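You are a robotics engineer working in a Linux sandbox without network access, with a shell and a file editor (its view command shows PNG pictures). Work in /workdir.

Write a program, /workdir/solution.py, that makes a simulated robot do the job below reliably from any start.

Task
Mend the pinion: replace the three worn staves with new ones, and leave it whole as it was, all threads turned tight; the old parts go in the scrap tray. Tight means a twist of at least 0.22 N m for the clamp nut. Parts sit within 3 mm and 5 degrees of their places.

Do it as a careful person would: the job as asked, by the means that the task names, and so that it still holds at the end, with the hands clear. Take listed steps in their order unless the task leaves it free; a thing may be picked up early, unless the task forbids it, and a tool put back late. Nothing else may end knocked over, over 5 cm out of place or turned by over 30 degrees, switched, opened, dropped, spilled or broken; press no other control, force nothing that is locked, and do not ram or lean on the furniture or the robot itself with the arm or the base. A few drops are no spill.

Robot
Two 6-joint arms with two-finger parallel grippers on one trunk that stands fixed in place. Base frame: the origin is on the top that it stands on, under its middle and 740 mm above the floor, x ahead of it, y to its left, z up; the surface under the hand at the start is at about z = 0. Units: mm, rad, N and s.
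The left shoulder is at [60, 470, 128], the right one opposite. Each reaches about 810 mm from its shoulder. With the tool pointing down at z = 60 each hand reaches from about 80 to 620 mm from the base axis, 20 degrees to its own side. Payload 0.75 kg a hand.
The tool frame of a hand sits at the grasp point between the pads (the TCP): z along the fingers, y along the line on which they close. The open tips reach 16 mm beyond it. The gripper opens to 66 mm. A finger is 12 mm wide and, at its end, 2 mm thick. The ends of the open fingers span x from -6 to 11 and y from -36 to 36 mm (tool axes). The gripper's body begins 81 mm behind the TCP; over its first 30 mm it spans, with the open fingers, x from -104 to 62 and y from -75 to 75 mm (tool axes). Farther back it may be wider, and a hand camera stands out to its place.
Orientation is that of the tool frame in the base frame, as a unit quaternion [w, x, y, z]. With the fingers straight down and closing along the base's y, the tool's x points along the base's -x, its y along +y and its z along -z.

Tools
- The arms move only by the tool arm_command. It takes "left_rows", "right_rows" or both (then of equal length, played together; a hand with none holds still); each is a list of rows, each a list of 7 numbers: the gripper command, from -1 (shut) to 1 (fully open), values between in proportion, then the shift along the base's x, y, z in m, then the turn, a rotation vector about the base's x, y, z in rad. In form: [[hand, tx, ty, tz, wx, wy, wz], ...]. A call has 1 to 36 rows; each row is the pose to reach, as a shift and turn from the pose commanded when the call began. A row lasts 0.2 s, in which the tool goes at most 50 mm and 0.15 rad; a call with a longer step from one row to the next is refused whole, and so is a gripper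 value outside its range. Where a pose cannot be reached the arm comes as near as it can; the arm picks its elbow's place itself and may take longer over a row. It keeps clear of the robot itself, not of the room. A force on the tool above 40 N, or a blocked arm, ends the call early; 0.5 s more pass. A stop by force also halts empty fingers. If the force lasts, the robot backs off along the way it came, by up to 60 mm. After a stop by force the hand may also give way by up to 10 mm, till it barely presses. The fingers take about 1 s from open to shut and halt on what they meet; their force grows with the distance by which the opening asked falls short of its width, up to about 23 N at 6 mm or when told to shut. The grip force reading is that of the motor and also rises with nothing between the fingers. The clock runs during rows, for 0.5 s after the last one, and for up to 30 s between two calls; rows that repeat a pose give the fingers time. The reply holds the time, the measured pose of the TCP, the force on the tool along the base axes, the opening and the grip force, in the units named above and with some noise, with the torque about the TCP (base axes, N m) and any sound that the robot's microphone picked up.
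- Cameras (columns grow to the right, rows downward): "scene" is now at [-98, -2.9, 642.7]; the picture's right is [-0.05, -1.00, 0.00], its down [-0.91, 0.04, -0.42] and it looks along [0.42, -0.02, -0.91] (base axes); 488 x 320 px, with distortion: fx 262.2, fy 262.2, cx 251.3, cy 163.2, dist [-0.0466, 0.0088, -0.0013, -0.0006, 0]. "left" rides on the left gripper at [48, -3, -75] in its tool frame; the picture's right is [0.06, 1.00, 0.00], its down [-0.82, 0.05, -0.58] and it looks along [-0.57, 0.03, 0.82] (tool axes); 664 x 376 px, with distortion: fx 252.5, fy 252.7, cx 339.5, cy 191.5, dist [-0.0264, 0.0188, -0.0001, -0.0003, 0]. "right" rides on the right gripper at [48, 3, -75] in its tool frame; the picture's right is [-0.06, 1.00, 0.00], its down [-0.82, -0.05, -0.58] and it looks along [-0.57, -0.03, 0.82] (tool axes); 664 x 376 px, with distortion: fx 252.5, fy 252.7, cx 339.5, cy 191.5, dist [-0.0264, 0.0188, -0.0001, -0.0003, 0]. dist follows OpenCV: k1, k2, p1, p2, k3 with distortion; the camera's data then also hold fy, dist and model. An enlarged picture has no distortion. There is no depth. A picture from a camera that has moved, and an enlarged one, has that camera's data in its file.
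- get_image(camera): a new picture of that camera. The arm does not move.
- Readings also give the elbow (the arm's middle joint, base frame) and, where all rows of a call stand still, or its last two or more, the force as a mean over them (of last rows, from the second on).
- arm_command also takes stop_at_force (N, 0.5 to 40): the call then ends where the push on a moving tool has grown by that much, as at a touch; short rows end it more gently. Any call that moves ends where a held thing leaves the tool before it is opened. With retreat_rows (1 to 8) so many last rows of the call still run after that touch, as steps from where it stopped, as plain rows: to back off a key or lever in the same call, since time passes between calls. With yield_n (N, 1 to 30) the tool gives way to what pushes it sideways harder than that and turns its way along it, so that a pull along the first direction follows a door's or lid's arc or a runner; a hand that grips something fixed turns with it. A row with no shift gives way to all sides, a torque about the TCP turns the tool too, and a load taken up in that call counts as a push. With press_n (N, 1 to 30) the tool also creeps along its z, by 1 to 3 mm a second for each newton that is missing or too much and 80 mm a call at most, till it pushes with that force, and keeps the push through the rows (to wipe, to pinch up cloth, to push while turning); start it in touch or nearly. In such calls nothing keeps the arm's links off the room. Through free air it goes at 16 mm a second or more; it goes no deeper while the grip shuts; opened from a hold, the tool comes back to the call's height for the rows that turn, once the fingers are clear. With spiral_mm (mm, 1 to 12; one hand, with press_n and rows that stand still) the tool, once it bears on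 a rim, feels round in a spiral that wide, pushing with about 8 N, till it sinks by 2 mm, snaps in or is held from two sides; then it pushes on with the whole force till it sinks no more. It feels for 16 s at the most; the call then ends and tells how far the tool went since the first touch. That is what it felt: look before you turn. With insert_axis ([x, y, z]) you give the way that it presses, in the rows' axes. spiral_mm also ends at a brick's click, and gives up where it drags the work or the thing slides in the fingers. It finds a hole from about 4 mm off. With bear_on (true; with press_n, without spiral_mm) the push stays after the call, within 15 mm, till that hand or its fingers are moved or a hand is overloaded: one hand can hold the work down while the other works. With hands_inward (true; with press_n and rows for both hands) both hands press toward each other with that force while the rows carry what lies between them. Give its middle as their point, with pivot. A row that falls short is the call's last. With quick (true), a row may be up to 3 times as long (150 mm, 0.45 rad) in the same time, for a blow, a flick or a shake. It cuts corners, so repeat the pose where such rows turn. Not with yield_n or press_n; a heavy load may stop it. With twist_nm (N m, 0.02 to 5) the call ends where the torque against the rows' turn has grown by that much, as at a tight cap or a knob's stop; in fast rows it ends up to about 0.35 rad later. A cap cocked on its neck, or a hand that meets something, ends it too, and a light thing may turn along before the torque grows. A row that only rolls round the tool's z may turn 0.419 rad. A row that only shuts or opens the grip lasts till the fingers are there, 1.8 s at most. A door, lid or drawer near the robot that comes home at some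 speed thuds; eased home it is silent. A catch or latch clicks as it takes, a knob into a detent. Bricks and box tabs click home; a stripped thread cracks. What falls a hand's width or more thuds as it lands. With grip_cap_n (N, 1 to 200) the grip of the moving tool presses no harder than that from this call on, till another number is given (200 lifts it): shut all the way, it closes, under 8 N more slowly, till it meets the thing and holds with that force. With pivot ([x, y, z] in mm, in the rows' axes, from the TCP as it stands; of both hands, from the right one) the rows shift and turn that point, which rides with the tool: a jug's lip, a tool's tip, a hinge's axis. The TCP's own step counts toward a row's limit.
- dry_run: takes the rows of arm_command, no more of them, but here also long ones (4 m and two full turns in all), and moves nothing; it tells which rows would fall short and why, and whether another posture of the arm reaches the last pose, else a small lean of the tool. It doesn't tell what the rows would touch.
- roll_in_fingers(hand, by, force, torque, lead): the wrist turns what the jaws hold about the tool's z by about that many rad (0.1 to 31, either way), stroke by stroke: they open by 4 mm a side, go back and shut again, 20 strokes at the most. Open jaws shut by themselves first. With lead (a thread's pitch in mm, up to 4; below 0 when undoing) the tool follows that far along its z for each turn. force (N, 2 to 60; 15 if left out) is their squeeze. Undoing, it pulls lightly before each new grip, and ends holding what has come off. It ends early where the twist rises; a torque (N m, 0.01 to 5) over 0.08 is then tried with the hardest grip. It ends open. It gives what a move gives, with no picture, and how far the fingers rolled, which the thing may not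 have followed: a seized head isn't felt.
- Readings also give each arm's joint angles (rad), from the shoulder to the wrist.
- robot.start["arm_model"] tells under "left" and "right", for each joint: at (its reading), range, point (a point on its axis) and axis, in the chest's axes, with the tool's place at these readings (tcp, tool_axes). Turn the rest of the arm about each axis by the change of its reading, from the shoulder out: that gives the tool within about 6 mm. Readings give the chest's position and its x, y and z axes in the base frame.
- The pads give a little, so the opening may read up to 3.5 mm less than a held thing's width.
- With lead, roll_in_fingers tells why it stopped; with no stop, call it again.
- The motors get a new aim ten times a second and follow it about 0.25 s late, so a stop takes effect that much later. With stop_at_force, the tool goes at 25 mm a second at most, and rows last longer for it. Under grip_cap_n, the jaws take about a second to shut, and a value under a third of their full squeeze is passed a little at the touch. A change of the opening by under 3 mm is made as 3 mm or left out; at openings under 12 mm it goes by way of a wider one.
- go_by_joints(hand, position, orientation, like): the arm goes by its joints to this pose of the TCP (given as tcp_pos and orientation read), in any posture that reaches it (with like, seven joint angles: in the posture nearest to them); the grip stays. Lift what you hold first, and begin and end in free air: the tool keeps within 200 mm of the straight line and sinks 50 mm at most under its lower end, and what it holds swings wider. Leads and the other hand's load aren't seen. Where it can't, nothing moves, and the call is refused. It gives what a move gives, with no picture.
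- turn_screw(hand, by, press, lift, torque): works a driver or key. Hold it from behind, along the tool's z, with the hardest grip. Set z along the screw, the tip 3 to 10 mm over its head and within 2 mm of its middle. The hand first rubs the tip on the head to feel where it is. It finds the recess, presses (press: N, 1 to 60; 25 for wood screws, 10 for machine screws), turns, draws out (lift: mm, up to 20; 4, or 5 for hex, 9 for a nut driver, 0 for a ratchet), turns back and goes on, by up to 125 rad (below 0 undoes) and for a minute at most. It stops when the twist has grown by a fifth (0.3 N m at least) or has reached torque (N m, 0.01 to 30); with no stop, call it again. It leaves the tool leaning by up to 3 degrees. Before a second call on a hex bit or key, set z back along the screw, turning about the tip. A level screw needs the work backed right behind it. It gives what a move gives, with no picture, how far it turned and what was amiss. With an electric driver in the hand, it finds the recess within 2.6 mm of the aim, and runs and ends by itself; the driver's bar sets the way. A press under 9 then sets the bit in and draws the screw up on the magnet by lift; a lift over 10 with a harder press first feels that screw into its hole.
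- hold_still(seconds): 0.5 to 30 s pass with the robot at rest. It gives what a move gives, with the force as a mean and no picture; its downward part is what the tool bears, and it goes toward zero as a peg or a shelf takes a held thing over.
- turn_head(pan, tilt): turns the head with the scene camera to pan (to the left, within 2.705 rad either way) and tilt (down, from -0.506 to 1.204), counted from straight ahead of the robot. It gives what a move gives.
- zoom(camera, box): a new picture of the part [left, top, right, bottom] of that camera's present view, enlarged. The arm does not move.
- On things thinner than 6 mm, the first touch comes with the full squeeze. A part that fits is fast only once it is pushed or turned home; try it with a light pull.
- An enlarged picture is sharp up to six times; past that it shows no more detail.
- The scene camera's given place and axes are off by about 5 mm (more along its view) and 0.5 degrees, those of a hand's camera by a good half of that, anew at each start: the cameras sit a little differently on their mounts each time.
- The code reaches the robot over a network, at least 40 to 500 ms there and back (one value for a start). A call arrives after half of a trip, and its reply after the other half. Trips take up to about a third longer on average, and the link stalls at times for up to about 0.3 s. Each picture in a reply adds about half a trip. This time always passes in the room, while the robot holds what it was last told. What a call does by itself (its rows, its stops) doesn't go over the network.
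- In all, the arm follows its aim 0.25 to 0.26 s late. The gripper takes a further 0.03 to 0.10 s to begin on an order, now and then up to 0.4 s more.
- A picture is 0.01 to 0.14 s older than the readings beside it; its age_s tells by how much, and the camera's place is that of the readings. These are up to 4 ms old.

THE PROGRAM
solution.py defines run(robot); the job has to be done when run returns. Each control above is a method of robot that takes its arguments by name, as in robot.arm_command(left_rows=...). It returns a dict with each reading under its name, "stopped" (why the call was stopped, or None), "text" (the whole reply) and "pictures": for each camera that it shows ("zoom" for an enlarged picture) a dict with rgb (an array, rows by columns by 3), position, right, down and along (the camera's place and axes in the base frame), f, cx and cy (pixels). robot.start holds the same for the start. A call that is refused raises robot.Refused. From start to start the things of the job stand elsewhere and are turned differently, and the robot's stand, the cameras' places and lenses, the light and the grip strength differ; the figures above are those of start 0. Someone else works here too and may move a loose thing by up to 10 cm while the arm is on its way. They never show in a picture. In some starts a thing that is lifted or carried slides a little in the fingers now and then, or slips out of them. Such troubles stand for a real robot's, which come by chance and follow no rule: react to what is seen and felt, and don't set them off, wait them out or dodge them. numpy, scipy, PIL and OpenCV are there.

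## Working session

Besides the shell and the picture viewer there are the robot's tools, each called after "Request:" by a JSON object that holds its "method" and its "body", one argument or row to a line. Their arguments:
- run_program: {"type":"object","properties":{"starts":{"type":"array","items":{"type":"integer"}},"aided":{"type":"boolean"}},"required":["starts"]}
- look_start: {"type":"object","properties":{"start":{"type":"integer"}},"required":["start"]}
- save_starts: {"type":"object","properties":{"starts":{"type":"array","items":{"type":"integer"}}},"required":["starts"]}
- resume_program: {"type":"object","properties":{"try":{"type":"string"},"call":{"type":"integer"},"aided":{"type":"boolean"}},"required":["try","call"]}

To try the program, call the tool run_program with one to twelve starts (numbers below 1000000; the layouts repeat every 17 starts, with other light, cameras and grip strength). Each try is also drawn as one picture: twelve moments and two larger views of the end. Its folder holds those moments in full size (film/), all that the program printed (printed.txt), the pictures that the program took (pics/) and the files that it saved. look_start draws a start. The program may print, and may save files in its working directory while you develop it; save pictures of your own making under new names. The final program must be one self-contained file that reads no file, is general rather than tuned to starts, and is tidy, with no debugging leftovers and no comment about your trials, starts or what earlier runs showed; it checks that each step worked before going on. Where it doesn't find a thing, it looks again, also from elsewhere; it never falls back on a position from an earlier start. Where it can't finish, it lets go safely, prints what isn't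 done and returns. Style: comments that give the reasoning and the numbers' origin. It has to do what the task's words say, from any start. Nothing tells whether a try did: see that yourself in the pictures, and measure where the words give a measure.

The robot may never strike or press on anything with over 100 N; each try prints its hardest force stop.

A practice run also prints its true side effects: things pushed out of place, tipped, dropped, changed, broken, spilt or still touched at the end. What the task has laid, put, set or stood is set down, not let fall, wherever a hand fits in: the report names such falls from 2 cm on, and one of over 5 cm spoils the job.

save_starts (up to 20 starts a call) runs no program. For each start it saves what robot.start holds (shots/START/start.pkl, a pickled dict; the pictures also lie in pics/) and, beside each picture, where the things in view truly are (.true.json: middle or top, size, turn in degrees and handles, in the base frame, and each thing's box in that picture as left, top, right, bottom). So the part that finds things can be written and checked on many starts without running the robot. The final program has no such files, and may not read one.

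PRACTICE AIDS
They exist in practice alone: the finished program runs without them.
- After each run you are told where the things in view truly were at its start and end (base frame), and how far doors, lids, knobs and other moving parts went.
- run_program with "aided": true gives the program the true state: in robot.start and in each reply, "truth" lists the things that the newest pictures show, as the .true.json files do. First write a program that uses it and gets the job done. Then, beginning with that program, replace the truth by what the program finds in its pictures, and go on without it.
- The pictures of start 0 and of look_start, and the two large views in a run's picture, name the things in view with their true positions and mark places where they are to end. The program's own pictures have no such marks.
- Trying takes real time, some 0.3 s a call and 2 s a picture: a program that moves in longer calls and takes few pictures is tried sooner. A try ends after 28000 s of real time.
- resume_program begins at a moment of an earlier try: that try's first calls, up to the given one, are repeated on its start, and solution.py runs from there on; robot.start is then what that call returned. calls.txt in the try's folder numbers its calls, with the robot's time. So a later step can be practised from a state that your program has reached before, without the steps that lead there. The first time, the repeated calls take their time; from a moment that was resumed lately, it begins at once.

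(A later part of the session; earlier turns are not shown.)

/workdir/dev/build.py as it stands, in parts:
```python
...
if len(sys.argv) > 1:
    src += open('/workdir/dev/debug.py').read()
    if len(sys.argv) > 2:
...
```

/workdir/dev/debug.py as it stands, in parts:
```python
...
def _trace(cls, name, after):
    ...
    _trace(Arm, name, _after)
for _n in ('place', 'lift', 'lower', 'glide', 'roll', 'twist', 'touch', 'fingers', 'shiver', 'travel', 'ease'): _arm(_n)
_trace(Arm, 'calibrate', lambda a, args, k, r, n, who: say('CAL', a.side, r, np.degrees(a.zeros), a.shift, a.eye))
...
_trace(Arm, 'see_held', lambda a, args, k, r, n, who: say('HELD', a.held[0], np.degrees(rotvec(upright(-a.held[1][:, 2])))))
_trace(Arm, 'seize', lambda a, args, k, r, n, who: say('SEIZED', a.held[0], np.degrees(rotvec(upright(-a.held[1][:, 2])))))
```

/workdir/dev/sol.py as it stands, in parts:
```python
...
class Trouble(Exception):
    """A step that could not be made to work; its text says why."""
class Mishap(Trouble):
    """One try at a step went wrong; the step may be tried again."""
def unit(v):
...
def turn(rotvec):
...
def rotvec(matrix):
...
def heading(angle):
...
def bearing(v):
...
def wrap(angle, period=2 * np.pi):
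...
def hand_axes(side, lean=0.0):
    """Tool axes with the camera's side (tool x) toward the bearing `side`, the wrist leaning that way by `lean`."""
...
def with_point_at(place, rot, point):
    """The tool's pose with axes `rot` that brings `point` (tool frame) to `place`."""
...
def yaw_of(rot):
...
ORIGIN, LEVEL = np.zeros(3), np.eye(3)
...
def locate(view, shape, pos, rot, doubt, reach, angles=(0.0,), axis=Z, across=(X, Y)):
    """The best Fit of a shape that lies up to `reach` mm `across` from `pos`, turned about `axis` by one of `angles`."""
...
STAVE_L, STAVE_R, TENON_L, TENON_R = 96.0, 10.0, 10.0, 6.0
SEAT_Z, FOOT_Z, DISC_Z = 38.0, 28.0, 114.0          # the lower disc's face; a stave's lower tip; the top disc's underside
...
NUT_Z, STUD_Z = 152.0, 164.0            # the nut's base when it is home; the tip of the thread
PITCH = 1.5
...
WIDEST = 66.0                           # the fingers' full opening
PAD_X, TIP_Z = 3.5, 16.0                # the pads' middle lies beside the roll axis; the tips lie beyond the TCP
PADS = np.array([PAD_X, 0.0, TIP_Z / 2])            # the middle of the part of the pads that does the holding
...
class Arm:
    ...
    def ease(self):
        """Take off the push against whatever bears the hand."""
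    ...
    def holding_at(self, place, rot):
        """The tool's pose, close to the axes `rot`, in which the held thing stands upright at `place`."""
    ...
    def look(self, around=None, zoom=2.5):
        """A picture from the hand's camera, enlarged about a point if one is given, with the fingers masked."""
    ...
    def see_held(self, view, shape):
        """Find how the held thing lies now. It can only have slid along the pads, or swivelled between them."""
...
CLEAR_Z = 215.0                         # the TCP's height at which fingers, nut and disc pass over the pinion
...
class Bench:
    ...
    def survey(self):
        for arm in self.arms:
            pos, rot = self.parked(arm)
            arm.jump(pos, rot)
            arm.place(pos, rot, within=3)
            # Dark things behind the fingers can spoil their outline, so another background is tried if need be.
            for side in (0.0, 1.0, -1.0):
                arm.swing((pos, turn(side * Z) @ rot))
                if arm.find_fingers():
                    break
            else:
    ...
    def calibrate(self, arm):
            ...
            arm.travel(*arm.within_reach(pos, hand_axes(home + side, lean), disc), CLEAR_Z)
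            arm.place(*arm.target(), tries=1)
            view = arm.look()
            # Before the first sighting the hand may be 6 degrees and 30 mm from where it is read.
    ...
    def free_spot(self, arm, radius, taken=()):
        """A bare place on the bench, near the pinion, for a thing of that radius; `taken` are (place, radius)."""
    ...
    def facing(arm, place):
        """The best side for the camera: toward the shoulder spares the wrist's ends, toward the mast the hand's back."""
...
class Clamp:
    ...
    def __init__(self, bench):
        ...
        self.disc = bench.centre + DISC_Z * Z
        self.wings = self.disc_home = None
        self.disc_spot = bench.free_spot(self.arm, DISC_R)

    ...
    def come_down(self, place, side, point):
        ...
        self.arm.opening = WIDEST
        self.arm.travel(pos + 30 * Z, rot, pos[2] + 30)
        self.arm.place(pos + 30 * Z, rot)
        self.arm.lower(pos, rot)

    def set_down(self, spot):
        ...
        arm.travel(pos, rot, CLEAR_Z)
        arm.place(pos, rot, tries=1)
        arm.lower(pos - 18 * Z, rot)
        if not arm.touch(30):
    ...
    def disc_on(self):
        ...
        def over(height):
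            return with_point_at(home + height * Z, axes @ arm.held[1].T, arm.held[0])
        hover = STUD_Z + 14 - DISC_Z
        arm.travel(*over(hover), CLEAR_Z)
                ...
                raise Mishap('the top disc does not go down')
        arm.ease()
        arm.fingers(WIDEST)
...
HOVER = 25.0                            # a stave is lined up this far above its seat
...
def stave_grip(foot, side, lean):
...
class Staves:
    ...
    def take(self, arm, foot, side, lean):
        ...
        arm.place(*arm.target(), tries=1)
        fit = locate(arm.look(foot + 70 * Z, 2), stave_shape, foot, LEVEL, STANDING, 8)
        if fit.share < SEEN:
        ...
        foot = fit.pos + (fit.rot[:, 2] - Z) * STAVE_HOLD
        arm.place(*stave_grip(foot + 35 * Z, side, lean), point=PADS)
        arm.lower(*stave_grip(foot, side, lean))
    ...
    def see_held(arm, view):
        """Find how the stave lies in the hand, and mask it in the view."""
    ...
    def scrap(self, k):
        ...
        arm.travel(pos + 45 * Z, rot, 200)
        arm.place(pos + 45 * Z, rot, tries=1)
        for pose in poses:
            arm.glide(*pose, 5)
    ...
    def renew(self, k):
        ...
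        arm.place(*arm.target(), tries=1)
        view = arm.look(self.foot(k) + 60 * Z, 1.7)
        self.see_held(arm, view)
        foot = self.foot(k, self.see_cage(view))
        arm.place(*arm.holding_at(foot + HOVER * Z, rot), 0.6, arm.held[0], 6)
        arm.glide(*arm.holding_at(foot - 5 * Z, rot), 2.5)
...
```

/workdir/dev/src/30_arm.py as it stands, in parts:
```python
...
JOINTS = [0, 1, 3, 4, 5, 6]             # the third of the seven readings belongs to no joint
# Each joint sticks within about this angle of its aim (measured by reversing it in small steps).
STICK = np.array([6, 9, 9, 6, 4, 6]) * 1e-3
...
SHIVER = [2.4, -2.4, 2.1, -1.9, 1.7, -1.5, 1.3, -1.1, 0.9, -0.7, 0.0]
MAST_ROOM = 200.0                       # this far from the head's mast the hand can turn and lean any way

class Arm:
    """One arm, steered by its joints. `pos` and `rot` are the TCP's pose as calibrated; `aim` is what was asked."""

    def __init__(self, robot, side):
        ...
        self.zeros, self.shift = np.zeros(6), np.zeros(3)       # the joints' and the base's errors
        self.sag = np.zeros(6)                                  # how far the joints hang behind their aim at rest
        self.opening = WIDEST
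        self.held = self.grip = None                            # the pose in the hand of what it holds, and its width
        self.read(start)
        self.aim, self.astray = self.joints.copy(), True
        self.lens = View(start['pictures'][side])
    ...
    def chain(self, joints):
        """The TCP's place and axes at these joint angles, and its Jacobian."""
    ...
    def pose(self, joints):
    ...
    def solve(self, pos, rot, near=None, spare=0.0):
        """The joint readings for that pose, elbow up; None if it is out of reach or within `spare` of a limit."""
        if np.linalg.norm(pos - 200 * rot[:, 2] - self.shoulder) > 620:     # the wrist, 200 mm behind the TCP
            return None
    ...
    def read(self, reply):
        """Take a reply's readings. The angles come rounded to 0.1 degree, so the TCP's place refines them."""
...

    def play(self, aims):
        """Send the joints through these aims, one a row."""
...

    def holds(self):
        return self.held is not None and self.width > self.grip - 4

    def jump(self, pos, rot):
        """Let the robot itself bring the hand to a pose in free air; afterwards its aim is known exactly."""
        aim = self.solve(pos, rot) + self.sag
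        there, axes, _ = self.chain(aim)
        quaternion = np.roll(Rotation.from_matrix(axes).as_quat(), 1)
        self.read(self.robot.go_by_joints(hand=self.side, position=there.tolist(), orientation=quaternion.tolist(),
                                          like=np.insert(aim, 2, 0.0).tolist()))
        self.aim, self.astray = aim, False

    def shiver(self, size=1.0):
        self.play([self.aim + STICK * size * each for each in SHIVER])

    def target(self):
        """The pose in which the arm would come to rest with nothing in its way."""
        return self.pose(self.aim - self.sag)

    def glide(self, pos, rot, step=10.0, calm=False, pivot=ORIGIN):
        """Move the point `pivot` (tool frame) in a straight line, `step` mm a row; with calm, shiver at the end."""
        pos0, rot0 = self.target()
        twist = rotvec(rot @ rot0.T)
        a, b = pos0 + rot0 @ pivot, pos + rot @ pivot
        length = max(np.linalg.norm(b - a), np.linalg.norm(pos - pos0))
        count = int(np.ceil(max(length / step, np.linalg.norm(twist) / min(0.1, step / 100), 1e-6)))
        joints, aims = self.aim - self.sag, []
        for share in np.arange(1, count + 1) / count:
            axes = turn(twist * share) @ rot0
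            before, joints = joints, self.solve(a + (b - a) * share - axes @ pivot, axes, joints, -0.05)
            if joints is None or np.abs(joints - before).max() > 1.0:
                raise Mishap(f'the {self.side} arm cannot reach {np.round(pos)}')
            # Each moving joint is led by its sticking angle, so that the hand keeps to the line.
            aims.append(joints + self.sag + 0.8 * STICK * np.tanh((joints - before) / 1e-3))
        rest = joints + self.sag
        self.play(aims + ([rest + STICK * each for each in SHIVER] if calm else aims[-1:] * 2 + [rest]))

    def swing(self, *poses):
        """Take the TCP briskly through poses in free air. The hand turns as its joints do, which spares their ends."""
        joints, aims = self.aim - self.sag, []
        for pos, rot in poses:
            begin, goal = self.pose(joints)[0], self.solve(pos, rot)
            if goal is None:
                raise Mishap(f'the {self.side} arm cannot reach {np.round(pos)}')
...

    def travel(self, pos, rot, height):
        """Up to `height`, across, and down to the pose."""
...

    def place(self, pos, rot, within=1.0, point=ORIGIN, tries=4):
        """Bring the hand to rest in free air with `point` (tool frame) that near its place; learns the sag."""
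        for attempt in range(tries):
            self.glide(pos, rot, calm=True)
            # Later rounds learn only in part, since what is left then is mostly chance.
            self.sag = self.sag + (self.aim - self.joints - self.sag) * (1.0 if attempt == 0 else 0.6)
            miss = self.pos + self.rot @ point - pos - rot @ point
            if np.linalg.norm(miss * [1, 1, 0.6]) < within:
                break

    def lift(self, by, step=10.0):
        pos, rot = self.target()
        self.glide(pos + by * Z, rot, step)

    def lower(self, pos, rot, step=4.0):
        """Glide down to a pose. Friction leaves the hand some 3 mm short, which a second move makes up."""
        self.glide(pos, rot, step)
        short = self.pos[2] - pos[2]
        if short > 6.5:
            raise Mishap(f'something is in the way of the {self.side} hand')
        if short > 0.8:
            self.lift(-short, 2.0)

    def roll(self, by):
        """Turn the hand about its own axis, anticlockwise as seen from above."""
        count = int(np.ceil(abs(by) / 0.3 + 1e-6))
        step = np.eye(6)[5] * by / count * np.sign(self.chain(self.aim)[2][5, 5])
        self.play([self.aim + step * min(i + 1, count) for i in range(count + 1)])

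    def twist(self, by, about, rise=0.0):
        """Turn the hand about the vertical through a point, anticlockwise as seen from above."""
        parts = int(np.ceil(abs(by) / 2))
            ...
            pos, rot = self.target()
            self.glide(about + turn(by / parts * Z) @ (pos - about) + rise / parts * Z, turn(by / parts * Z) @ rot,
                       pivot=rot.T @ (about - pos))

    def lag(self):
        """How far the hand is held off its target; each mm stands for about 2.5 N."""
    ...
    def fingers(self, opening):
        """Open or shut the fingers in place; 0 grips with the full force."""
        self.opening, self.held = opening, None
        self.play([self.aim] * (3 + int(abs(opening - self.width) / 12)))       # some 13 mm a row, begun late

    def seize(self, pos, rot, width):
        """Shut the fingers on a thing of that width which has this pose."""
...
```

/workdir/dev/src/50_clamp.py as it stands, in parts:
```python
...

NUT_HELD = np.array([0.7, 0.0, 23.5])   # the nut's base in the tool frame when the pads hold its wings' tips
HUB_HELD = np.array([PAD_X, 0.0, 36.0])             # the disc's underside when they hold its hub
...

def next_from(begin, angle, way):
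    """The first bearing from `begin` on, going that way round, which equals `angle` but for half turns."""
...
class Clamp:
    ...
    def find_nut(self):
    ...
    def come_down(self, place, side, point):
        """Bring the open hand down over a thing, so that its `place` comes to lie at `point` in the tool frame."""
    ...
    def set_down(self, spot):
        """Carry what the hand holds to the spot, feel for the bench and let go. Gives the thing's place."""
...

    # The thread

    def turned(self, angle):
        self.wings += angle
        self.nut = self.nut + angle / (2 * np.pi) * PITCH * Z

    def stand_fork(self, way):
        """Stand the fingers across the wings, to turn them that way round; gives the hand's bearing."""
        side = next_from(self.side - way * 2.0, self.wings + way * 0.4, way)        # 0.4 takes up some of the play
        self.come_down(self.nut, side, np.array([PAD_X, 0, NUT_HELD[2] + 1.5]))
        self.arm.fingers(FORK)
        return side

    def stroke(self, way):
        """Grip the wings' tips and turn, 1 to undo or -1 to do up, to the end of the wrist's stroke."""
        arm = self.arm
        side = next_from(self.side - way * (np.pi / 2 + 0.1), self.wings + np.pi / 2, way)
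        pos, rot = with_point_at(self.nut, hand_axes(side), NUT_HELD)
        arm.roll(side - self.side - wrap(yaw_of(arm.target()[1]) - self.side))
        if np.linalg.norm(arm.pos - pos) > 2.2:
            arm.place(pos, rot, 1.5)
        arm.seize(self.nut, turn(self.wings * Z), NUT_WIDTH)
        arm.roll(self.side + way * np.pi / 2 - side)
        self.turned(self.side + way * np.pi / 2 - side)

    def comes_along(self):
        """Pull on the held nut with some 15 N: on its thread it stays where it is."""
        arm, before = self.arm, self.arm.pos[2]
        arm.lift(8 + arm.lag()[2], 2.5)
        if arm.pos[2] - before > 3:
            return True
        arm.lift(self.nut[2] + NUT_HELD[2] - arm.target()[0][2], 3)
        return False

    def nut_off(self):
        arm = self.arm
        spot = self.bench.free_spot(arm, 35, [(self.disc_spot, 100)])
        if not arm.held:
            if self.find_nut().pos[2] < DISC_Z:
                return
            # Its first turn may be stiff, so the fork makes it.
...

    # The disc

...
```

```bash
cd /workdir; cp -r dev/src dev/src_022; python3 - <<'E'
import re
p='dev/src/30_arm.py'; s=open(p).read()
def sub(a,b,new):
    global s
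    i=s.index(a); j=s.index(b,i); s=s[:i]+new+s[j:]
sub("# Each joint sticks within","MAST_ROOM =",'''WRIST = 200.0                           # from the TCP back to the wrist's joint
# Measured by bringing the joints to the same aims from either side, all over the workspace: shoulder and elbow hang
# behind their aims by HANG for each mm of the wrist's lever about them, and each joint sticks within a band that
# widens with that load. Allowing for both brings the hand within about 1 mm of its target instead of 15.
HANG = np.array([0, 4.3, 3.4, 0, 0, 0]) * 1e-5
STICK, STICK_PER_HANG = np.array([5.3, 1.9, 2.0, 1.7, 1.1, 4.8]) * 1e-3, 0.52
''')
s=s.replace('''`pos` and `rot` are the TCP's pose as calibrated; `aim` is what was asked."""''','''`pos` and `rot` are the TCP's pose as calibrated.

    Of the joints' angles, `joints` are those read, `goal` those wanted, and `aim` those asked for to get them.
    """''')
s=s.replace('''        self.sag = np.zeros(6)                                  # how far the joints hang behind their aim at rest
''','''        self.bias = np.zeros(6)                                 # what they hang beyond HANG, as under a load
''')
s=s.replace("self.aim, self.astray = self.joints.copy(), True","self.aim, self.goal, self.astray = self.joints, self.joints, True")
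s=s.replace("pos - 200 * rot[:, 2] - self.shoulder) > 620:     # the wrist, 200 mm behind the TCP","pos - WRIST * rot[:, 2] - self.shoulder) > 620:       # upper arm and forearm together")
sub("    def play(self, aims):","    def holds(self):",'''    def aim_for(self, goal, way=0.0):
        """The aim that brings the joints to `goal` when each comes in that way round (1 or -1), or keeps them there."""
        _, axes, jacobian = self.chain(goal)
        hang = HANG * (jacobian[2] - WRIST * np.cross(jacobian[3:].T, axes[:, 2])[:, 2])
        return goal + hang + self.bias + way * (STICK + STICK_PER_HANG * np.abs(hang))

    def play(self, aims, **limits):
        """Send the joints through these aims, one a row."""
        grip = 2 * self.opening / WIDEST - 1
        for first in range(0, len(aims), 36):
            part = aims[first:first + 36]
            pos, rot, _ = self.chain(self.aim)
            rows, twist = [], np.zeros(3)
            for aim in part:
                there, axes, _ = self.chain(aim)
                short = rotvec(axes @ rot.T)        # past a half turn the vector must go on growing, not flip
                twist = min((short, short - 2 * np.pi * unit(short)), key=lambda v: np.linalg.norm(v - twist))
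                rows.append([float(v) for v in (grip, *((there - pos) / 1000), *twist)])
            self.read(self.robot.arm_command(**{self.side + '_rows': rows}, **limits))
            stopped = self.reply['stopped']
            if stopped:
                # The robot has then set an aim of its own, which is only roughly known until the next `jump`.
                self.aim, self.astray = self.joints if 'measured' in stopped else self.aim_for(self.joints), True
            else:
                self.aim = part[-1]
            self.goal = 2 * self.aim - self.aim_for(self.aim)
            if stopped:
                raise Mishap(f'the {self.side} arm was stopped: {stopped}')
            if self.held and not self.holds():
                raise Mishap(f'the {self.side} hand lost its hold')

    def follow(self, goals, **limits):
        """Lead the joints through these angles. At the end they are left in the middle of their bands."""
        aims, way, mark = [], np.zeros(6), self.goal
        for goal in goals:
            moved = np.abs(goal - mark) > 5e-4
            way, mark = np.where(moved, np.sign(goal - mark), way), np.where(moved, goal, mark)
            aims.append(self.aim_for(goal, way))
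        self.play(aims + aims[-1:] * 2 + [self.aim_for(goals[-1])], **limits)      # the arm trails by over a row
        self.goal = goals[-1]

''')
sub("    def jump(self, pos, rot):","    def travel(self",'''    def jump(self, pos, rot):
        """Let the robot itself bring the hand to a pose in free air; afterwards its aim is known exactly."""
        goal = self.solve(pos, rot)
        aim = self.aim_for(goal)
        there, axes, _ = self.chain(aim)
        quaternion = np.roll(Rotation.from_matrix(axes).as_quat(), 1)
        self.read(self.robot.go_by_joints(hand=self.side, position=there.tolist(), orientation=quaternion.tolist(),
                                          like=np.insert(aim, 2, 0.0).tolist()))
        self.aim, self.goal, self.astray = aim, goal, False

    def target(self):
        """The pose in which the arm would come to rest with nothing in its way."""
        return self.pose(self.goal)

    def line(self, pos, rot, step=10.0, pivot=ORIGIN):
        """The joint angles that take the point `pivot` (tool frame) straight on to that pose, `step` mm a row."""
        pos0, rot0 = self.target()
        twist = rotvec(rot @ rot0.T)
        a, b = pos0 + rot0 @ pivot, pos + rot @ pivot
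        length = max(np.linalg.norm(b - a), np.linalg.norm(pos - pos0))
        count = int(np.ceil(max(length / step, np.linalg.norm(twist) / min(0.1, step / 100), 1e-6)))
        goals = [self.goal]
        for share in np.arange(1, count + 1) / count:
            axes = turn(twist * share) @ rot0
            goals.append(self.solve(a + (b - a) * share - axes @ pivot, axes, goals[-1], -0.05))
            if goals[-1] is None or np.abs(goals[-1] - goals[-2]).max() > 1.0:
                raise Mishap(f'the {self.side} arm cannot reach {np.round(pos)}')
        return goals[1:]

    def glide(self, pos, rot, step=10.0, pivot=ORIGIN):
        self.follow(self.line(pos, rot, step, pivot))

    def swing(self, *poses):
        """Take the TCP briskly through poses in free air. The hand turns as its joints do, which spares their ends."""
        joints, goals = self.goal, []
        for pos, rot in poses:
            begin, goal = self.pose(joints)[0], self.solve(pos, rot)
            if goal is None:
                raise Mishap(f'the {self.side} arm cannot reach {np.round(pos)}')
            axes = [self.pose(joints + (goal - joints) * s)[1] for s in np.linspace(0, 1, 9)]
            angle = 8 * max(np.linalg.norm(rotvec(b @ a.T)) for a, b in zip(axes, axes[1:]))
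            count = int(np.ceil(max(np.linalg.norm(pos - begin) / 28, angle / 0.11, 1e-6)))
            if count > 1:
                goals += goals[-1:] * 2         # or the arm would cut the corner
            for share in np.arange(1, count + 1) / count:
                between = joints + (goal - joints) * share
                goals.append(self.solve(begin + (pos - begin) * share, self.pose(between)[1], between, -0.25))
                if goals[-1] is None:
                    raise Mishap(f'the {self.side} arm finds no way to {np.round(pos)}')
            if count > 1:
                goals += goals[-1:]
            joints = goal
        self.follow(goals)

''')
sub("    def place(self","    def lift(self",'''    def place(self, pos, rot, within=1.0, point=ORIGIN, tries=4):
        """Bring the hand to rest in free air, with `point` (tool frame) that near its place.

        Each joint comes in the way round that it will go on when the hand sinks, so what it misses now, which is
        learnt, holds for that move as well.
        """
        for attempt in range(tries):
            goals = self.line(pos, rot)
            sinking = -np.linalg.pinv(self.chain(goals[-1])[2])[:, 2]
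            back = 6e-3 * np.where(np.abs(sinking) > 2e-4, np.sign(sinking), [1, 1, 1, -1, 1, 1])
            self.follow([goal - back for goal in goals] + [goals[-1] - back * share for share in (1, 0.5, 0)])
            self.learn((self.goal - self.joints) * (0.6 if attempt else 1.0))   # later misses are mostly chance
            miss = self.pos + self.rot @ point - pos - rot @ point
            if np.linalg.norm(miss * [1, 1, 0.5]) < within:
                break

    def learn(self, bias):
        self.bias, self.goal = self.bias + bias, self.goal - bias

''')
sub("    def lower(self","    def twist(self",'''    def lower(self, pos, rot, step=4.0):
        self.glide(pos, rot, step)
        if self.lag()[2] > 5:
            raise Mishap(f'something is in the way of the {self.side} hand')

    def jiggle(self, radius=1.5):
        """Move round in a small circle, which lets a chamfer that the hand presses on take hold."""
        steps = np.linalg.pinv(self.chain(self.goal)[2])[:, :3]
        self.follow([self.goal + steps @ heading(a) * radius for a in np.arange(13) * np.pi / 4] + [self.goal])

    def roll(self, by, **limits):
        """Turn the hand about its own axis, anticlockwise as seen from above."""
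        count = int(np.ceil(abs(by) / 0.3 + 1e-6))
        step = np.eye(6)[5] * by / count * np.sign(self.chain(self.goal)[2][5, 5])
        self.follow([self.goal + step * (i + 1) for i in range(count)], **limits)

''')
s=s.replace('''    def twist(self, by, about, rise=0.0):
        """Turn the hand about the vertical through a point, anticlockwise as seen from above."""''','''    def twist(self, by, about):
        """Turn the hand that way about the vertical through a point."""''')
s=s.replace("(pos - about) + rise / parts * Z, turn(by / parts * Z) @ rot,\n                       pivot=","(pos - about), turn(by / parts * Z) @ rot, pivot=")
s=s.replace('''        self.opening, self.held = opening, None
''','''        if self.held:
            self.learn(-self.bias)      # the load is gone
        self.opening, self.held = opening, None
''')
open(p,'w').write(s)
E
grep -n "sag\|shiver\|calm" dev/src/*.py
```

```text
dev/src/50_clamp.py:154:        arm.shiver(0.6)                 # the stud's tip centres the nut when it is jiggled
dev/src/50_clamp.py:223:                arm.shiver(0.8)
dev/src/60_staves.py:164:            arm.shiver(0.7)
```

```bash
cd /workdir; python3 - <<'E'
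p='dev/src/30_arm.py'; s=open(p).read()
def sub(a,b,new):
    global s
    i=s.index(a); j=s.index(b,i); s=s[:i]+new+s[j:]
sub("            stopped = self.reply['stopped']","    def follow(",'''            self.aim, stopped = part[-1], self.reply['stopped']
            if stopped:
                # The robot has then set an aim of its own, which is only roughly known until the next `jump`.
                self.aim, self.astray = self.joints if 'measured' in stopped else self.aim_for(self.joints), True
            if stopped or self.held and not self.holds():
                self.goal = 2 * self.aim - self.aim_for(self.aim)
                raise Mishap(f'the {self.side} arm was stopped: {stopped or "it lost its hold"}')

''')
s=s.replace("self.follow([self.goal + step * (i + 1) for i in range(count)], **limits)","self.follow([self.goal + step * i for i in (0.3, *range(1, count + 1))], **limits)")
open(p,'w').write(s)

p='dev/src/50_clamp.py'; s=open(p).read()
sub("NUT_HELD =","def next_from",'''NUT_HELD = np.array([0.7, 0.0, 21.0])   # the nut's base in the tool frame when the pads hold its wings' tips
HUB_HELD = np.array([PAD_X, 0.0, 36.0])             # the disc's underside when they hold its hub
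NUT_WIDTH, HUB_WIDTH = 53.0, 41.2       # the opening as read with each
NUT_LOOSE_Z = 162.0                     # where the nut's base rests on the stud before the thread takes
# The grip on the wings' tips slips at 0.3 N m, and creeps even under less. So on its thread the nut is turned by the
# fingers standing as a fork astride its cone: they meet the wings' faces 0.95 rad from crosswise.
FORK, FORK_PLAY = 34.0, 0.95
FORK_OVER = np.array([0.7, 0.0, 25.0])              # the nut's base in the tool frame then
TIGHT = 0.45                            # N m; twice what is asked, as the wrist's friction blurs readings by 0.1


''')
sub("    # The thread","    # The disc",'''    # The thread

    def stand_fork(self, way):
        """Stand the fingers across the wings, to turn them that way round: 1 undoes, -1 does up.

        Gives the angle by which the hand can then turn, 2 rad either side of its middle bearing.
        """
        arm = self.arm
        side = next_from(self.side - way * 2.0, self.wings + way * 0.4, way)        # 0.4 takes up some of the play
        pos, rot = with_point_at(self.nut, hand_axes(side), FORK_OVER)
        if np.linalg.norm(arm.pos - pos) > 10:
            self.come_down(self.nut, side, FORK_OVER)
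        else:
            arm.roll(side - self.side - wrap(yaw_of(arm.target()[1]) - self.side))
            if np.linalg.norm(arm.pos - pos) > 1.8:
                arm.place(pos, rot, 1.2)
        arm.fingers(FORK)
        return self.side + way * 1.85 - side

    def leave_fork(self, way):
        """Open the fingers after a stroke, and reckon where that has left the nut."""
        turned = way * (way * (yaw_of(self.arm.rot) - way * FORK_PLAY - self.wings + way * 2.5 * 0) % (2 * np.pi))
        self.wings, self.nut = self.wings + turned, self.nut + turned / (2 * np.pi) * PITCH * Z
        self.arm.fingers(WIDEST)

    def spin(self, way, height):
        """Run the nut along its thread till it has passed that height."""
        while way * (height - self.nut[2]) > 0:
            stroke = self.stand_fork(way)
            self.arm.roll(stroke, twist_nm=TIGHT if way < 0 else 2 * TIGHT)
            self.end_stroke(stroke)

    def end_stroke(self, stroke):
        """Open the fork, and reckon where its stroke has left the nut."""
        turned = stroke - np.sign(stroke) * (FORK_PLAY - 0.4)
        self.wings, self.nut = self.wings + turned, self.nut + turned / (2 * np.pi) * PITCH * Z
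        self.arm.fingers(WIDEST)

    def comes_along(self):
        """Pull on the held nut with some 12 N: on its thread it stays where it is."""
        arm, before = self.arm, self.arm.pos[2]
        arm.lift(5.5 + arm.lag()[2], 2.0)
        return arm.pos[2] - before > 3

    def grip_nut(self, near):
        """Look for the nut and grip its wings' tips, with the hand's bearing within a quarter turn of `near`."""
        fit = self.find_nut()
        self.come_down(fit.pos, near(fit.pos) + wrap(self.wings + np.pi / 2 - near(fit.pos), np.pi), NUT_HELD)
        self.arm.seize(fit.pos, fit.rot, NUT_WIDTH)

    def nut_off(self):
        arm = self.arm
        if not arm.held:
            fit = self.find_nut()
            if fit.pos[2] < DISC_Z:
                return
            self.nut_home = self.nut_home or fit.pos[2]
            self.spin(1, NUT_LOOSE_Z - 2.5)
            for _ in range(8):
                self.grip_nut(self.side - 0.9)
                arm.twist(min(np.pi, self.side + 1.9 - self.side_now()), self.nut)
                if self.comes_along():
                    break
                arm.lift(-5.5, 2.0)
                arm.fingers(WIDEST)
            else:
                raise Trouble('the nut does not come off')
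            arm.lift(25)
        self.nut = self.set_down(self.nut_spot)

''')
E
echo
```

```text
(no output)
```

```bash
cd /workdir; python3 - <<'E'
p='dev/src/50_clamp.py'; s=open(p).read()
def sub(a,b,new):
    global s
    i=s.index(a); j=s.index(b,i) if b else len(s); s=s[:i]+new+s[j:]
sub("NUT_HELD =","def next_from",'''NUT_HELD = np.array([0.7, 0.0, 21.0])   # the nut's base in the tool frame when the pads hold its wings' tips
HUB_HELD = np.array([PAD_X, 0.0, 36.0])             # the disc's underside when they hold its hub
NUT_WIDTH, HUB_WIDTH = 53.0, 41.2       # the opening as read with each
NUT_LOOSE_Z = 162.0                     # where the nut's base rests on the stud before the thread takes
# The grip on the wings' tips slips at 0.3 N m, and creeps even under less. So on its thread the nut is turned by the
# fingers standing as a fork astride its cone: they meet the wings' faces 0.95 rad from crosswise.
FORK, FORK_PLAY = 34.0, 0.95
FORK_OVER = np.array([0.7, 0.0, 25.0])              # the nut's base in the tool frame then
STROKE = 1.9                            # the wrist turns this far either side of its middle bearing
TIGHT = 0.45                            # N m; twice what is asked, as the wrist's friction blurs readings by 0.1


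''')
s=s.replace("        self.wings = self.disc_home = None\n","        self.wings = self.nut_home = self.disc_home = None\n")
sub("    # The thread","    # The disc",'''    # The thread. A `way` of 1 undoes the nut, one of -1 does it up.

    def stand_fork(self, way):
        """Stand the fingers across the wings, with 0.55 rad of the play left; gives the angle of the stroke."""
        arm = self.arm
        side = next_from(self.side - way * (STROKE + 0.1), self.wings + way * (FORK_PLAY - 0.55), way)
        pos, rot = with_point_at(self.nut, hand_axes(side), FORK_OVER)
        if np.linalg.norm(arm.pos - pos) > 10:
            self.come_down(self.nut, side, FORK_OVER)
        else:
            arm.roll(side - self.side - wrap(yaw_of(arm.target()[1]) - self.side))
            if np.linalg.norm(arm.pos - pos) > 1.8:
                arm.place(pos, rot, 1.2)
        arm.fingers(FORK)
        return self.side + way * STROKE - side

    def end_stroke(self, stroke):
        """Open the fork, and reckon where its stroke has left the nut."""
        turned = stroke - np.sign(stroke) * 0.55
        self.wings, self.nut = self.wings + turned, self.nut + turned / (2 * np.pi) * PITCH * Z
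        self.arm.fingers(WIDEST)

    def spin(self, way, height):
        """Run the nut along its thread till it has passed that height. The limit on the twist is only a guard."""
        while way * (height - self.nut[2]) > 0:
            stroke = self.stand_fork(way)
            self.arm.roll(stroke, twist_nm=TIGHT if way < 0 else 2 * TIGHT)
            self.end_stroke(stroke)

    def grip_nut(self, begin, way):
        """Grip the wings' tips, at the hand's first bearing from `begin` on that suits them; gives that bearing."""
        side = next_from(begin, self.wings + np.pi / 2, way)
        self.come_down(self.nut, side, NUT_HELD)
        self.arm.seize(self.nut, turn(self.wings * Z), NUT_WIDTH)
        return side

    def comes_along(self, side, way):
        """Turn the held nut to the stroke's end and pull with some 12 N; if its thread holds, let go of it."""
        arm = self.arm
        arm.twist(self.side + way * STROKE - side, self.nut)
        before = arm.pos[2]
        arm.lift(5.5 + arm.lag()[2], 2.0)
        if arm.pos[2] - before > 3:
            return True
        arm.lift(arm.lag()[2], 2.0)
        arm.fingers(WIDEST)
        return False

    def nut_off(self):
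        arm = self.arm
        spot = self.bench.free_spot(arm, 35, [(self.disc_spot, 100)])
        if not arm.held:
            if self.find_nut().pos[2] < DISC_Z:
                return
            self.nut_home = self.nut_home or self.nut[2]
            self.spin(1, self.nut_home + 7)         # the thread ends some 9.5 mm up
            for _ in range(8):
                self.find_nut()
                if self.comes_along(self.grip_nut(self.side - STROKE, 1), 1):
                    break
            else:
                raise Trouble('the nut does not come off')
            arm.lift(25)
        self.nut = self.set_down(spot)

    def onto_stud(self):
        """Set the held nut on the stud and press lightly; gives the hand's bearing."""
        arm, side = self.arm, self.side + np.pi - STROKE
        stud, rot = self.disc_home[0] - DISC_Z * Z, hand_axes(side)
        arm.travel(*arm.holding_at(stud + (STUD_Z + 16) * Z, rot), CLEAR_Z)
        arm.see_held(arm.look(arm.pos - 10 * Z, 2.0), nut_shape)
        arm.place(*arm.holding_at(stud + (STUD_Z + 8) * Z, rot), 0.7, arm.held[0], 6)
        self.nut = stud + NUT_LOOSE_Z * Z
        arm.glide(*arm.holding_at(self.nut - 3 * Z, rot), 2)
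        arm.jiggle(1.0)                 # the stud's tip centres the nut
        return side

    def nut_on(self):
        """Start the nut on the stud, and run it down to within a turn and a half of its seat."""
        arm = self.arm
        if not arm.held and self.find_nut().pos[2] < DISC_Z:
            self.grip_nut(self.bench.facing(arm, self.nut) - np.pi / 2, 1)
        if arm.held or self.nut[2] > self.nut_home + 8:
            if self.comes_along(self.onto_stud() if arm.held else self.grip_nut(self.side + STROKE, -1), -1):
                raise Mishap('the thread did not take')
            self.find_nut()
        self.spin(-1, self.nut_home + 2.5)

    def tighten(self):
        arm = self.arm
        self.find_nut()
        for _ in range(8):
            stroke, torques = self.stand_fork(-1), []
            steps = int(np.ceil(-stroke / 0.12))        # on its seat the twist grows by 0.2 N m in such a step
            for _ in range(steps):
                arm.roll(stroke / steps)
                torques.append(arm.torque[2])
                # The first three steps only take up the play, so they tell the wrist's own friction.
                if torques[-1] - np.mean(torques[:3]) > TIGHT:
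                    arm.roll(0.4)
                    arm.fingers(WIDEST)
                    if self.find_nut().pos[2] > self.nut_home + 2.5:
                        raise Trouble('the nut is tight before it is home')
                    return
            self.end_stroke(stroke)
        raise Trouble('the nut does not get tight')

''')
sub("        hover = STUD_Z + 14 - DISC_Z","        arm.ease()",'''        arm.travel(*over(STUD_Z + 16 - DISC_Z), CLEAR_Z)
        arm.see_held(arm.look(), bare_disc_shape)
        # The square hole has 6 mm of room about the stud, so the disc is lined up once more just above the arbor.
        arm.place(*over(STUD_Z + 10 - DISC_Z), 1.5, arm.held[0])
        arm.place(*over(44), 0.7, arm.held[0], 6)
        # First the arbor's taper and then the tenons' chamfers lead it, each over some 2.5 mm sideways.
        for height in (28, 14, 4, -4):
            arm.glide(*over(height), 2.5)
            if arm.lag()[2] > 3.5 - min(height, 0):
                arm.jiggle()
            if arm.lag()[2] > 4.5 - min(height, 0):
                raise Mishap('the top disc does not go down')
''')
s=s.replace("        arm.place(pos, rot, tries=1)\n        arm.lower(pos - 18 * Z, rot)","        arm.place(pos, rot, tries=1)\n        arm.lower(pos - 20 * Z, rot)")
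s=s.replace('''        self.arm.travel(pos + 30 * Z, rot, pos[2] + 30)
        self.arm.place(pos + 30 * Z, rot)
''','''        self.arm.travel(pos + 30 * Z, rot, pos[2] + 30)
        self.arm.place(pos + 28 * Z, rot)
''')
open(p,'w').write(s)

p='dev/src/60_staves.py'; s=open(p).read()
sub("        arm.place(*arm.target(), tries=1)\n        fit = locate(arm.look(foot + 70","        fit = locate(arm.look(foot + 70","")
sub("        arm.place(*arm.target(), tries=1)\n        view = arm.look(self.foot","        view = arm.look(self.foot","")
sub("        arm.place(*arm.holding_at(foot + HOVER","        arm.ease()",'''        arm.place(*arm.holding_at(foot + (TENON_L + 7) * Z, rot), 0.7, arm.held[0], 6)
        for height in (3, -4):
            arm.glide(*arm.holding_at(foot + height * Z, rot), 2.5)
            if arm.lag()[2] > 3.5 - min(height, 0):
                arm.jiggle()
            if arm.lag()[2] > 4.5 - min(height, 0):
                raise Mishap('the new stave does not go into its hole')
''')
s=s.replace("        arm.place(pos + 45 * Z, rot, tries=1)\n","")
s=s.replace("arm.place(*stave_grip(foot + 35 * Z, side, lean), point=PADS)","arm.place(*stave_grip(foot + 32 * Z, side, lean), point=PADS)")
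open(p,'w').write(s)
p='dev/src/40_bench.py'; s=open(p).read()
s=s.replace("            arm.place(pos, rot, within=3)\n","")
s=s.replace("            arm.place(*arm.target(), tries=1)\n","")
open(p,'w').write(s)
p='dev/debug.py'; s=open(p).read()
s=s.replace("'shiver'","'jiggle'")
s=s.replace("_trace(Arm, 'seize'","#_trace(Arm, 'seize'")
open(p,'w').write(s)
E
sed -n '/def come_down/,/# The thread/p' dev/src/50_clamp.py; python3 dev/build.py dev/y1.py; python3 -m pyflakes dev/sol.py
```

```text
    def come_down(self, place, side, point):
        """Bring the open hand down over a thing, so that its `place` comes to lie at `point` in the tool frame."""
        pos, rot = with_point_at(place, hand_axes(side), point)
        self.arm.opening = WIDEST
        self.arm.travel(pos + 30 * Z, rot, pos[2] + 30)
        self.arm.place(pos + 28 * Z, rot)
        self.arm.lower(pos, rot)

    def set_down(self, spot):
        """Carry what the hand holds to the spot, feel for the bench and let go. Gives the thing's place."""
        arm = self.arm
        pos, rot = arm.holding_at(spot + 30 * Z, hand_axes(self.bench.facing(arm, spot)))
        arm.travel(pos, rot, CLEAR_Z)
        arm.place(pos, rot, tries=1)
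        arm.lower(pos - 20 * Z, rot)
        if not arm.touch(30):
            raise Mishap('the bench was not felt')
        place = at_height(arm.in_base(*arm.held)[0], 0)
        arm.fingers(WIDEST)
        arm.lift(40)
        return place
    # The thread. A `way` of 1 undoes the nut, one of -1 does it up.
python3.13: No module named pyflakes
```

Request:
{"method": "run_program", "body": {
  "starts": [1,3]
}}

```text
start 1: the program ran to its end; ended at 1149 s after 479 calls; force stops 0; side effects: none; picture: runs/026_start1/film.png
truly, at the start (base frame, mm): pale stave middle [245.0, -60.0, 76.0], turned -90.0 degrees; pale stave middle [402.0, 280.0, 54.0], turned -108.0 degrees; pale stave middle [280.0, 25.0, 76.0], turned -90.0 degrees; pale stave middle [384.0, 223.0, 54.0], turned -108.0 degrees; pale stave middle [210.0, 25.0, 76.0], turned -90.0 degrees; pale stave middle [365.0, 166.0, 54.0], turned -108.0 degrees; pale stave middle [210.0, -45.0, 76.0], turned -90.0 degrees; top disc middle [245.0, -10.0, 133.0], turned -90.0 degrees; clamp nut middle [245.0, -10.0, 165.0], turned -90.0 degrees; worn stave middle [280.0, -45.0, 76.0], turned -90.0 degrees; worn stave middle [245.0, 40.0, 76.0], turned -90.0 degrees; worn stave middle [195.0, -10.0, 76.0], turned -90.0 degrees; scrap top [218.0, -265.0, 4.0], turned -106.0 degrees; scrap tray middle [218.0, -265.0, 18.0], turned -106.0 degrees; stave rack middle [384.0, 223.0, 8.0], turned -108.0 degrees; lantern leaflet middle [510.0, -273.0, 133.0], turned -101.0 degrees
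truly, at the end (base frame, mm): pale stave middle [245.0, -60.0, 76.0], turned -89.0 degrees; pale stave middle [280.0, -45.0, 76.0], turned 25.0 degrees; pale stave middle [295.0, -10.0, 76.0], turned -90.0 degrees; pale stave middle [280.0, 26.0, 76.0], turned -90.0 degrees; pale stave middle [195.0, -9.0, 76.0], turned -105.0 degrees; pale stave middle [210.0, 26.0, 76.0], turned -90.0 degrees; pale stave middle [245.0, 40.0, 76.0], turned 170.0 degrees; pale stave middle [210.0, -45.0, 76.0], turned -89.0 degrees; top disc middle [245.0, -9.0, 133.0], turned -90.0 degrees; clamp nut middle [245.0, -10.0, 165.0], turned -140.0 degrees; worn stave middle [217.0, -259.0, 14.0], turned 75.0 degrees; worn stave middle [230.0, -217.0, 14.0], turned 75.0 degrees; worn stave middle [205.0, -304.0, 14.0], turned -103.0 degrees; scrap top [220.0, -265.0, 4.0], turned -105.0 degrees; lantern leaflet middle [510.0, -273.0, 133.0], turned -101.0 degrees; scrap tray middle [220.0, -265.0, 18.0], turned -105.0 degrees
The pinion is mended.

start 3: the program ran to its end; ended at 1101 s after 450 calls; force stops 0; side effects: none; picture: runs/026_start3/film.png
truly, at the start (base frame, mm): pale stave middle [354.0, 307.0, 54.0], turned -95.0 degrees; pale stave middle [349.0, 247.0, 54.0], turned -95.0 degrees; pale stave middle [160.0, 75.0, 76.0], turned -90.0 degrees; pale stave middle [344.0, 187.0, 54.0], turned -95.0 degrees; pale stave middle [160.0, 5.0, 76.0], turned -90.0 degrees; top disc middle [195.0, 40.0, 133.0], turned -90.0 degrees; clamp nut middle [195.0, 40.0, 165.0], turned -90.0 degrees; worn stave middle [145.0, 40.0, 76.0], turned -90.0 degrees; scrap top [164.0, -217.0, 4.0], turned -60.0 degrees; stave rack middle [349.0, 247.0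, 8.0], turned -95.0 degrees; scrap tray middle [164.0, -217.0, 18.0], turned -60.0 degrees; lantern leaflet middle [511.0, -145.0, 133.0], turned -87.0 degrees
truly, at the end (base frame, mm): pale stave middle [195.0, -10.0, 76.0], turned -90.0 degrees; pale stave middle [230.0, 4.0, 76.0], turned 30.0 degrees; pale stave middle [245.0, 40.0, 76.0], turned -90.0 degrees; pale stave middle [230.0, 75.0, 76.0], turned -90.0 degrees; pale stave middle [145.0, 40.0, 76.0], turned -105.0 degrees; pale stave middle [160.0, 75.0, 76.0], turned -90.0 degrees; pale stave middle [195.0, 90.0, 76.0], turned -177.0 degrees; pale stave middle [160.0, 5.0, 76.0], turned -90.0 degrees; top disc middle [195.0, 40.0, 133.0], turned -90.0 degrees; clamp nut middle [195.0, 40.0, 165.0], turned -13.0 degrees; worn stave middle [134.0, -222.0, 33.0], turned 30.0 degrees; worn stave middle [181.0, -185.0, 14.0], turned -149.0 degrees; worn stave middle [122.0, -201.0, 14.0], turned -147.0 degrees; scrap top [163.0, -216.0, 4.0], turned -60.0 degrees; stave rack middle [350.0, 247.0, 8.0], turned -95.0 degrees; scrap tray middle [163.0, -216.0, 18.0], turned -60.0 degrees
The pinion is mended.
```

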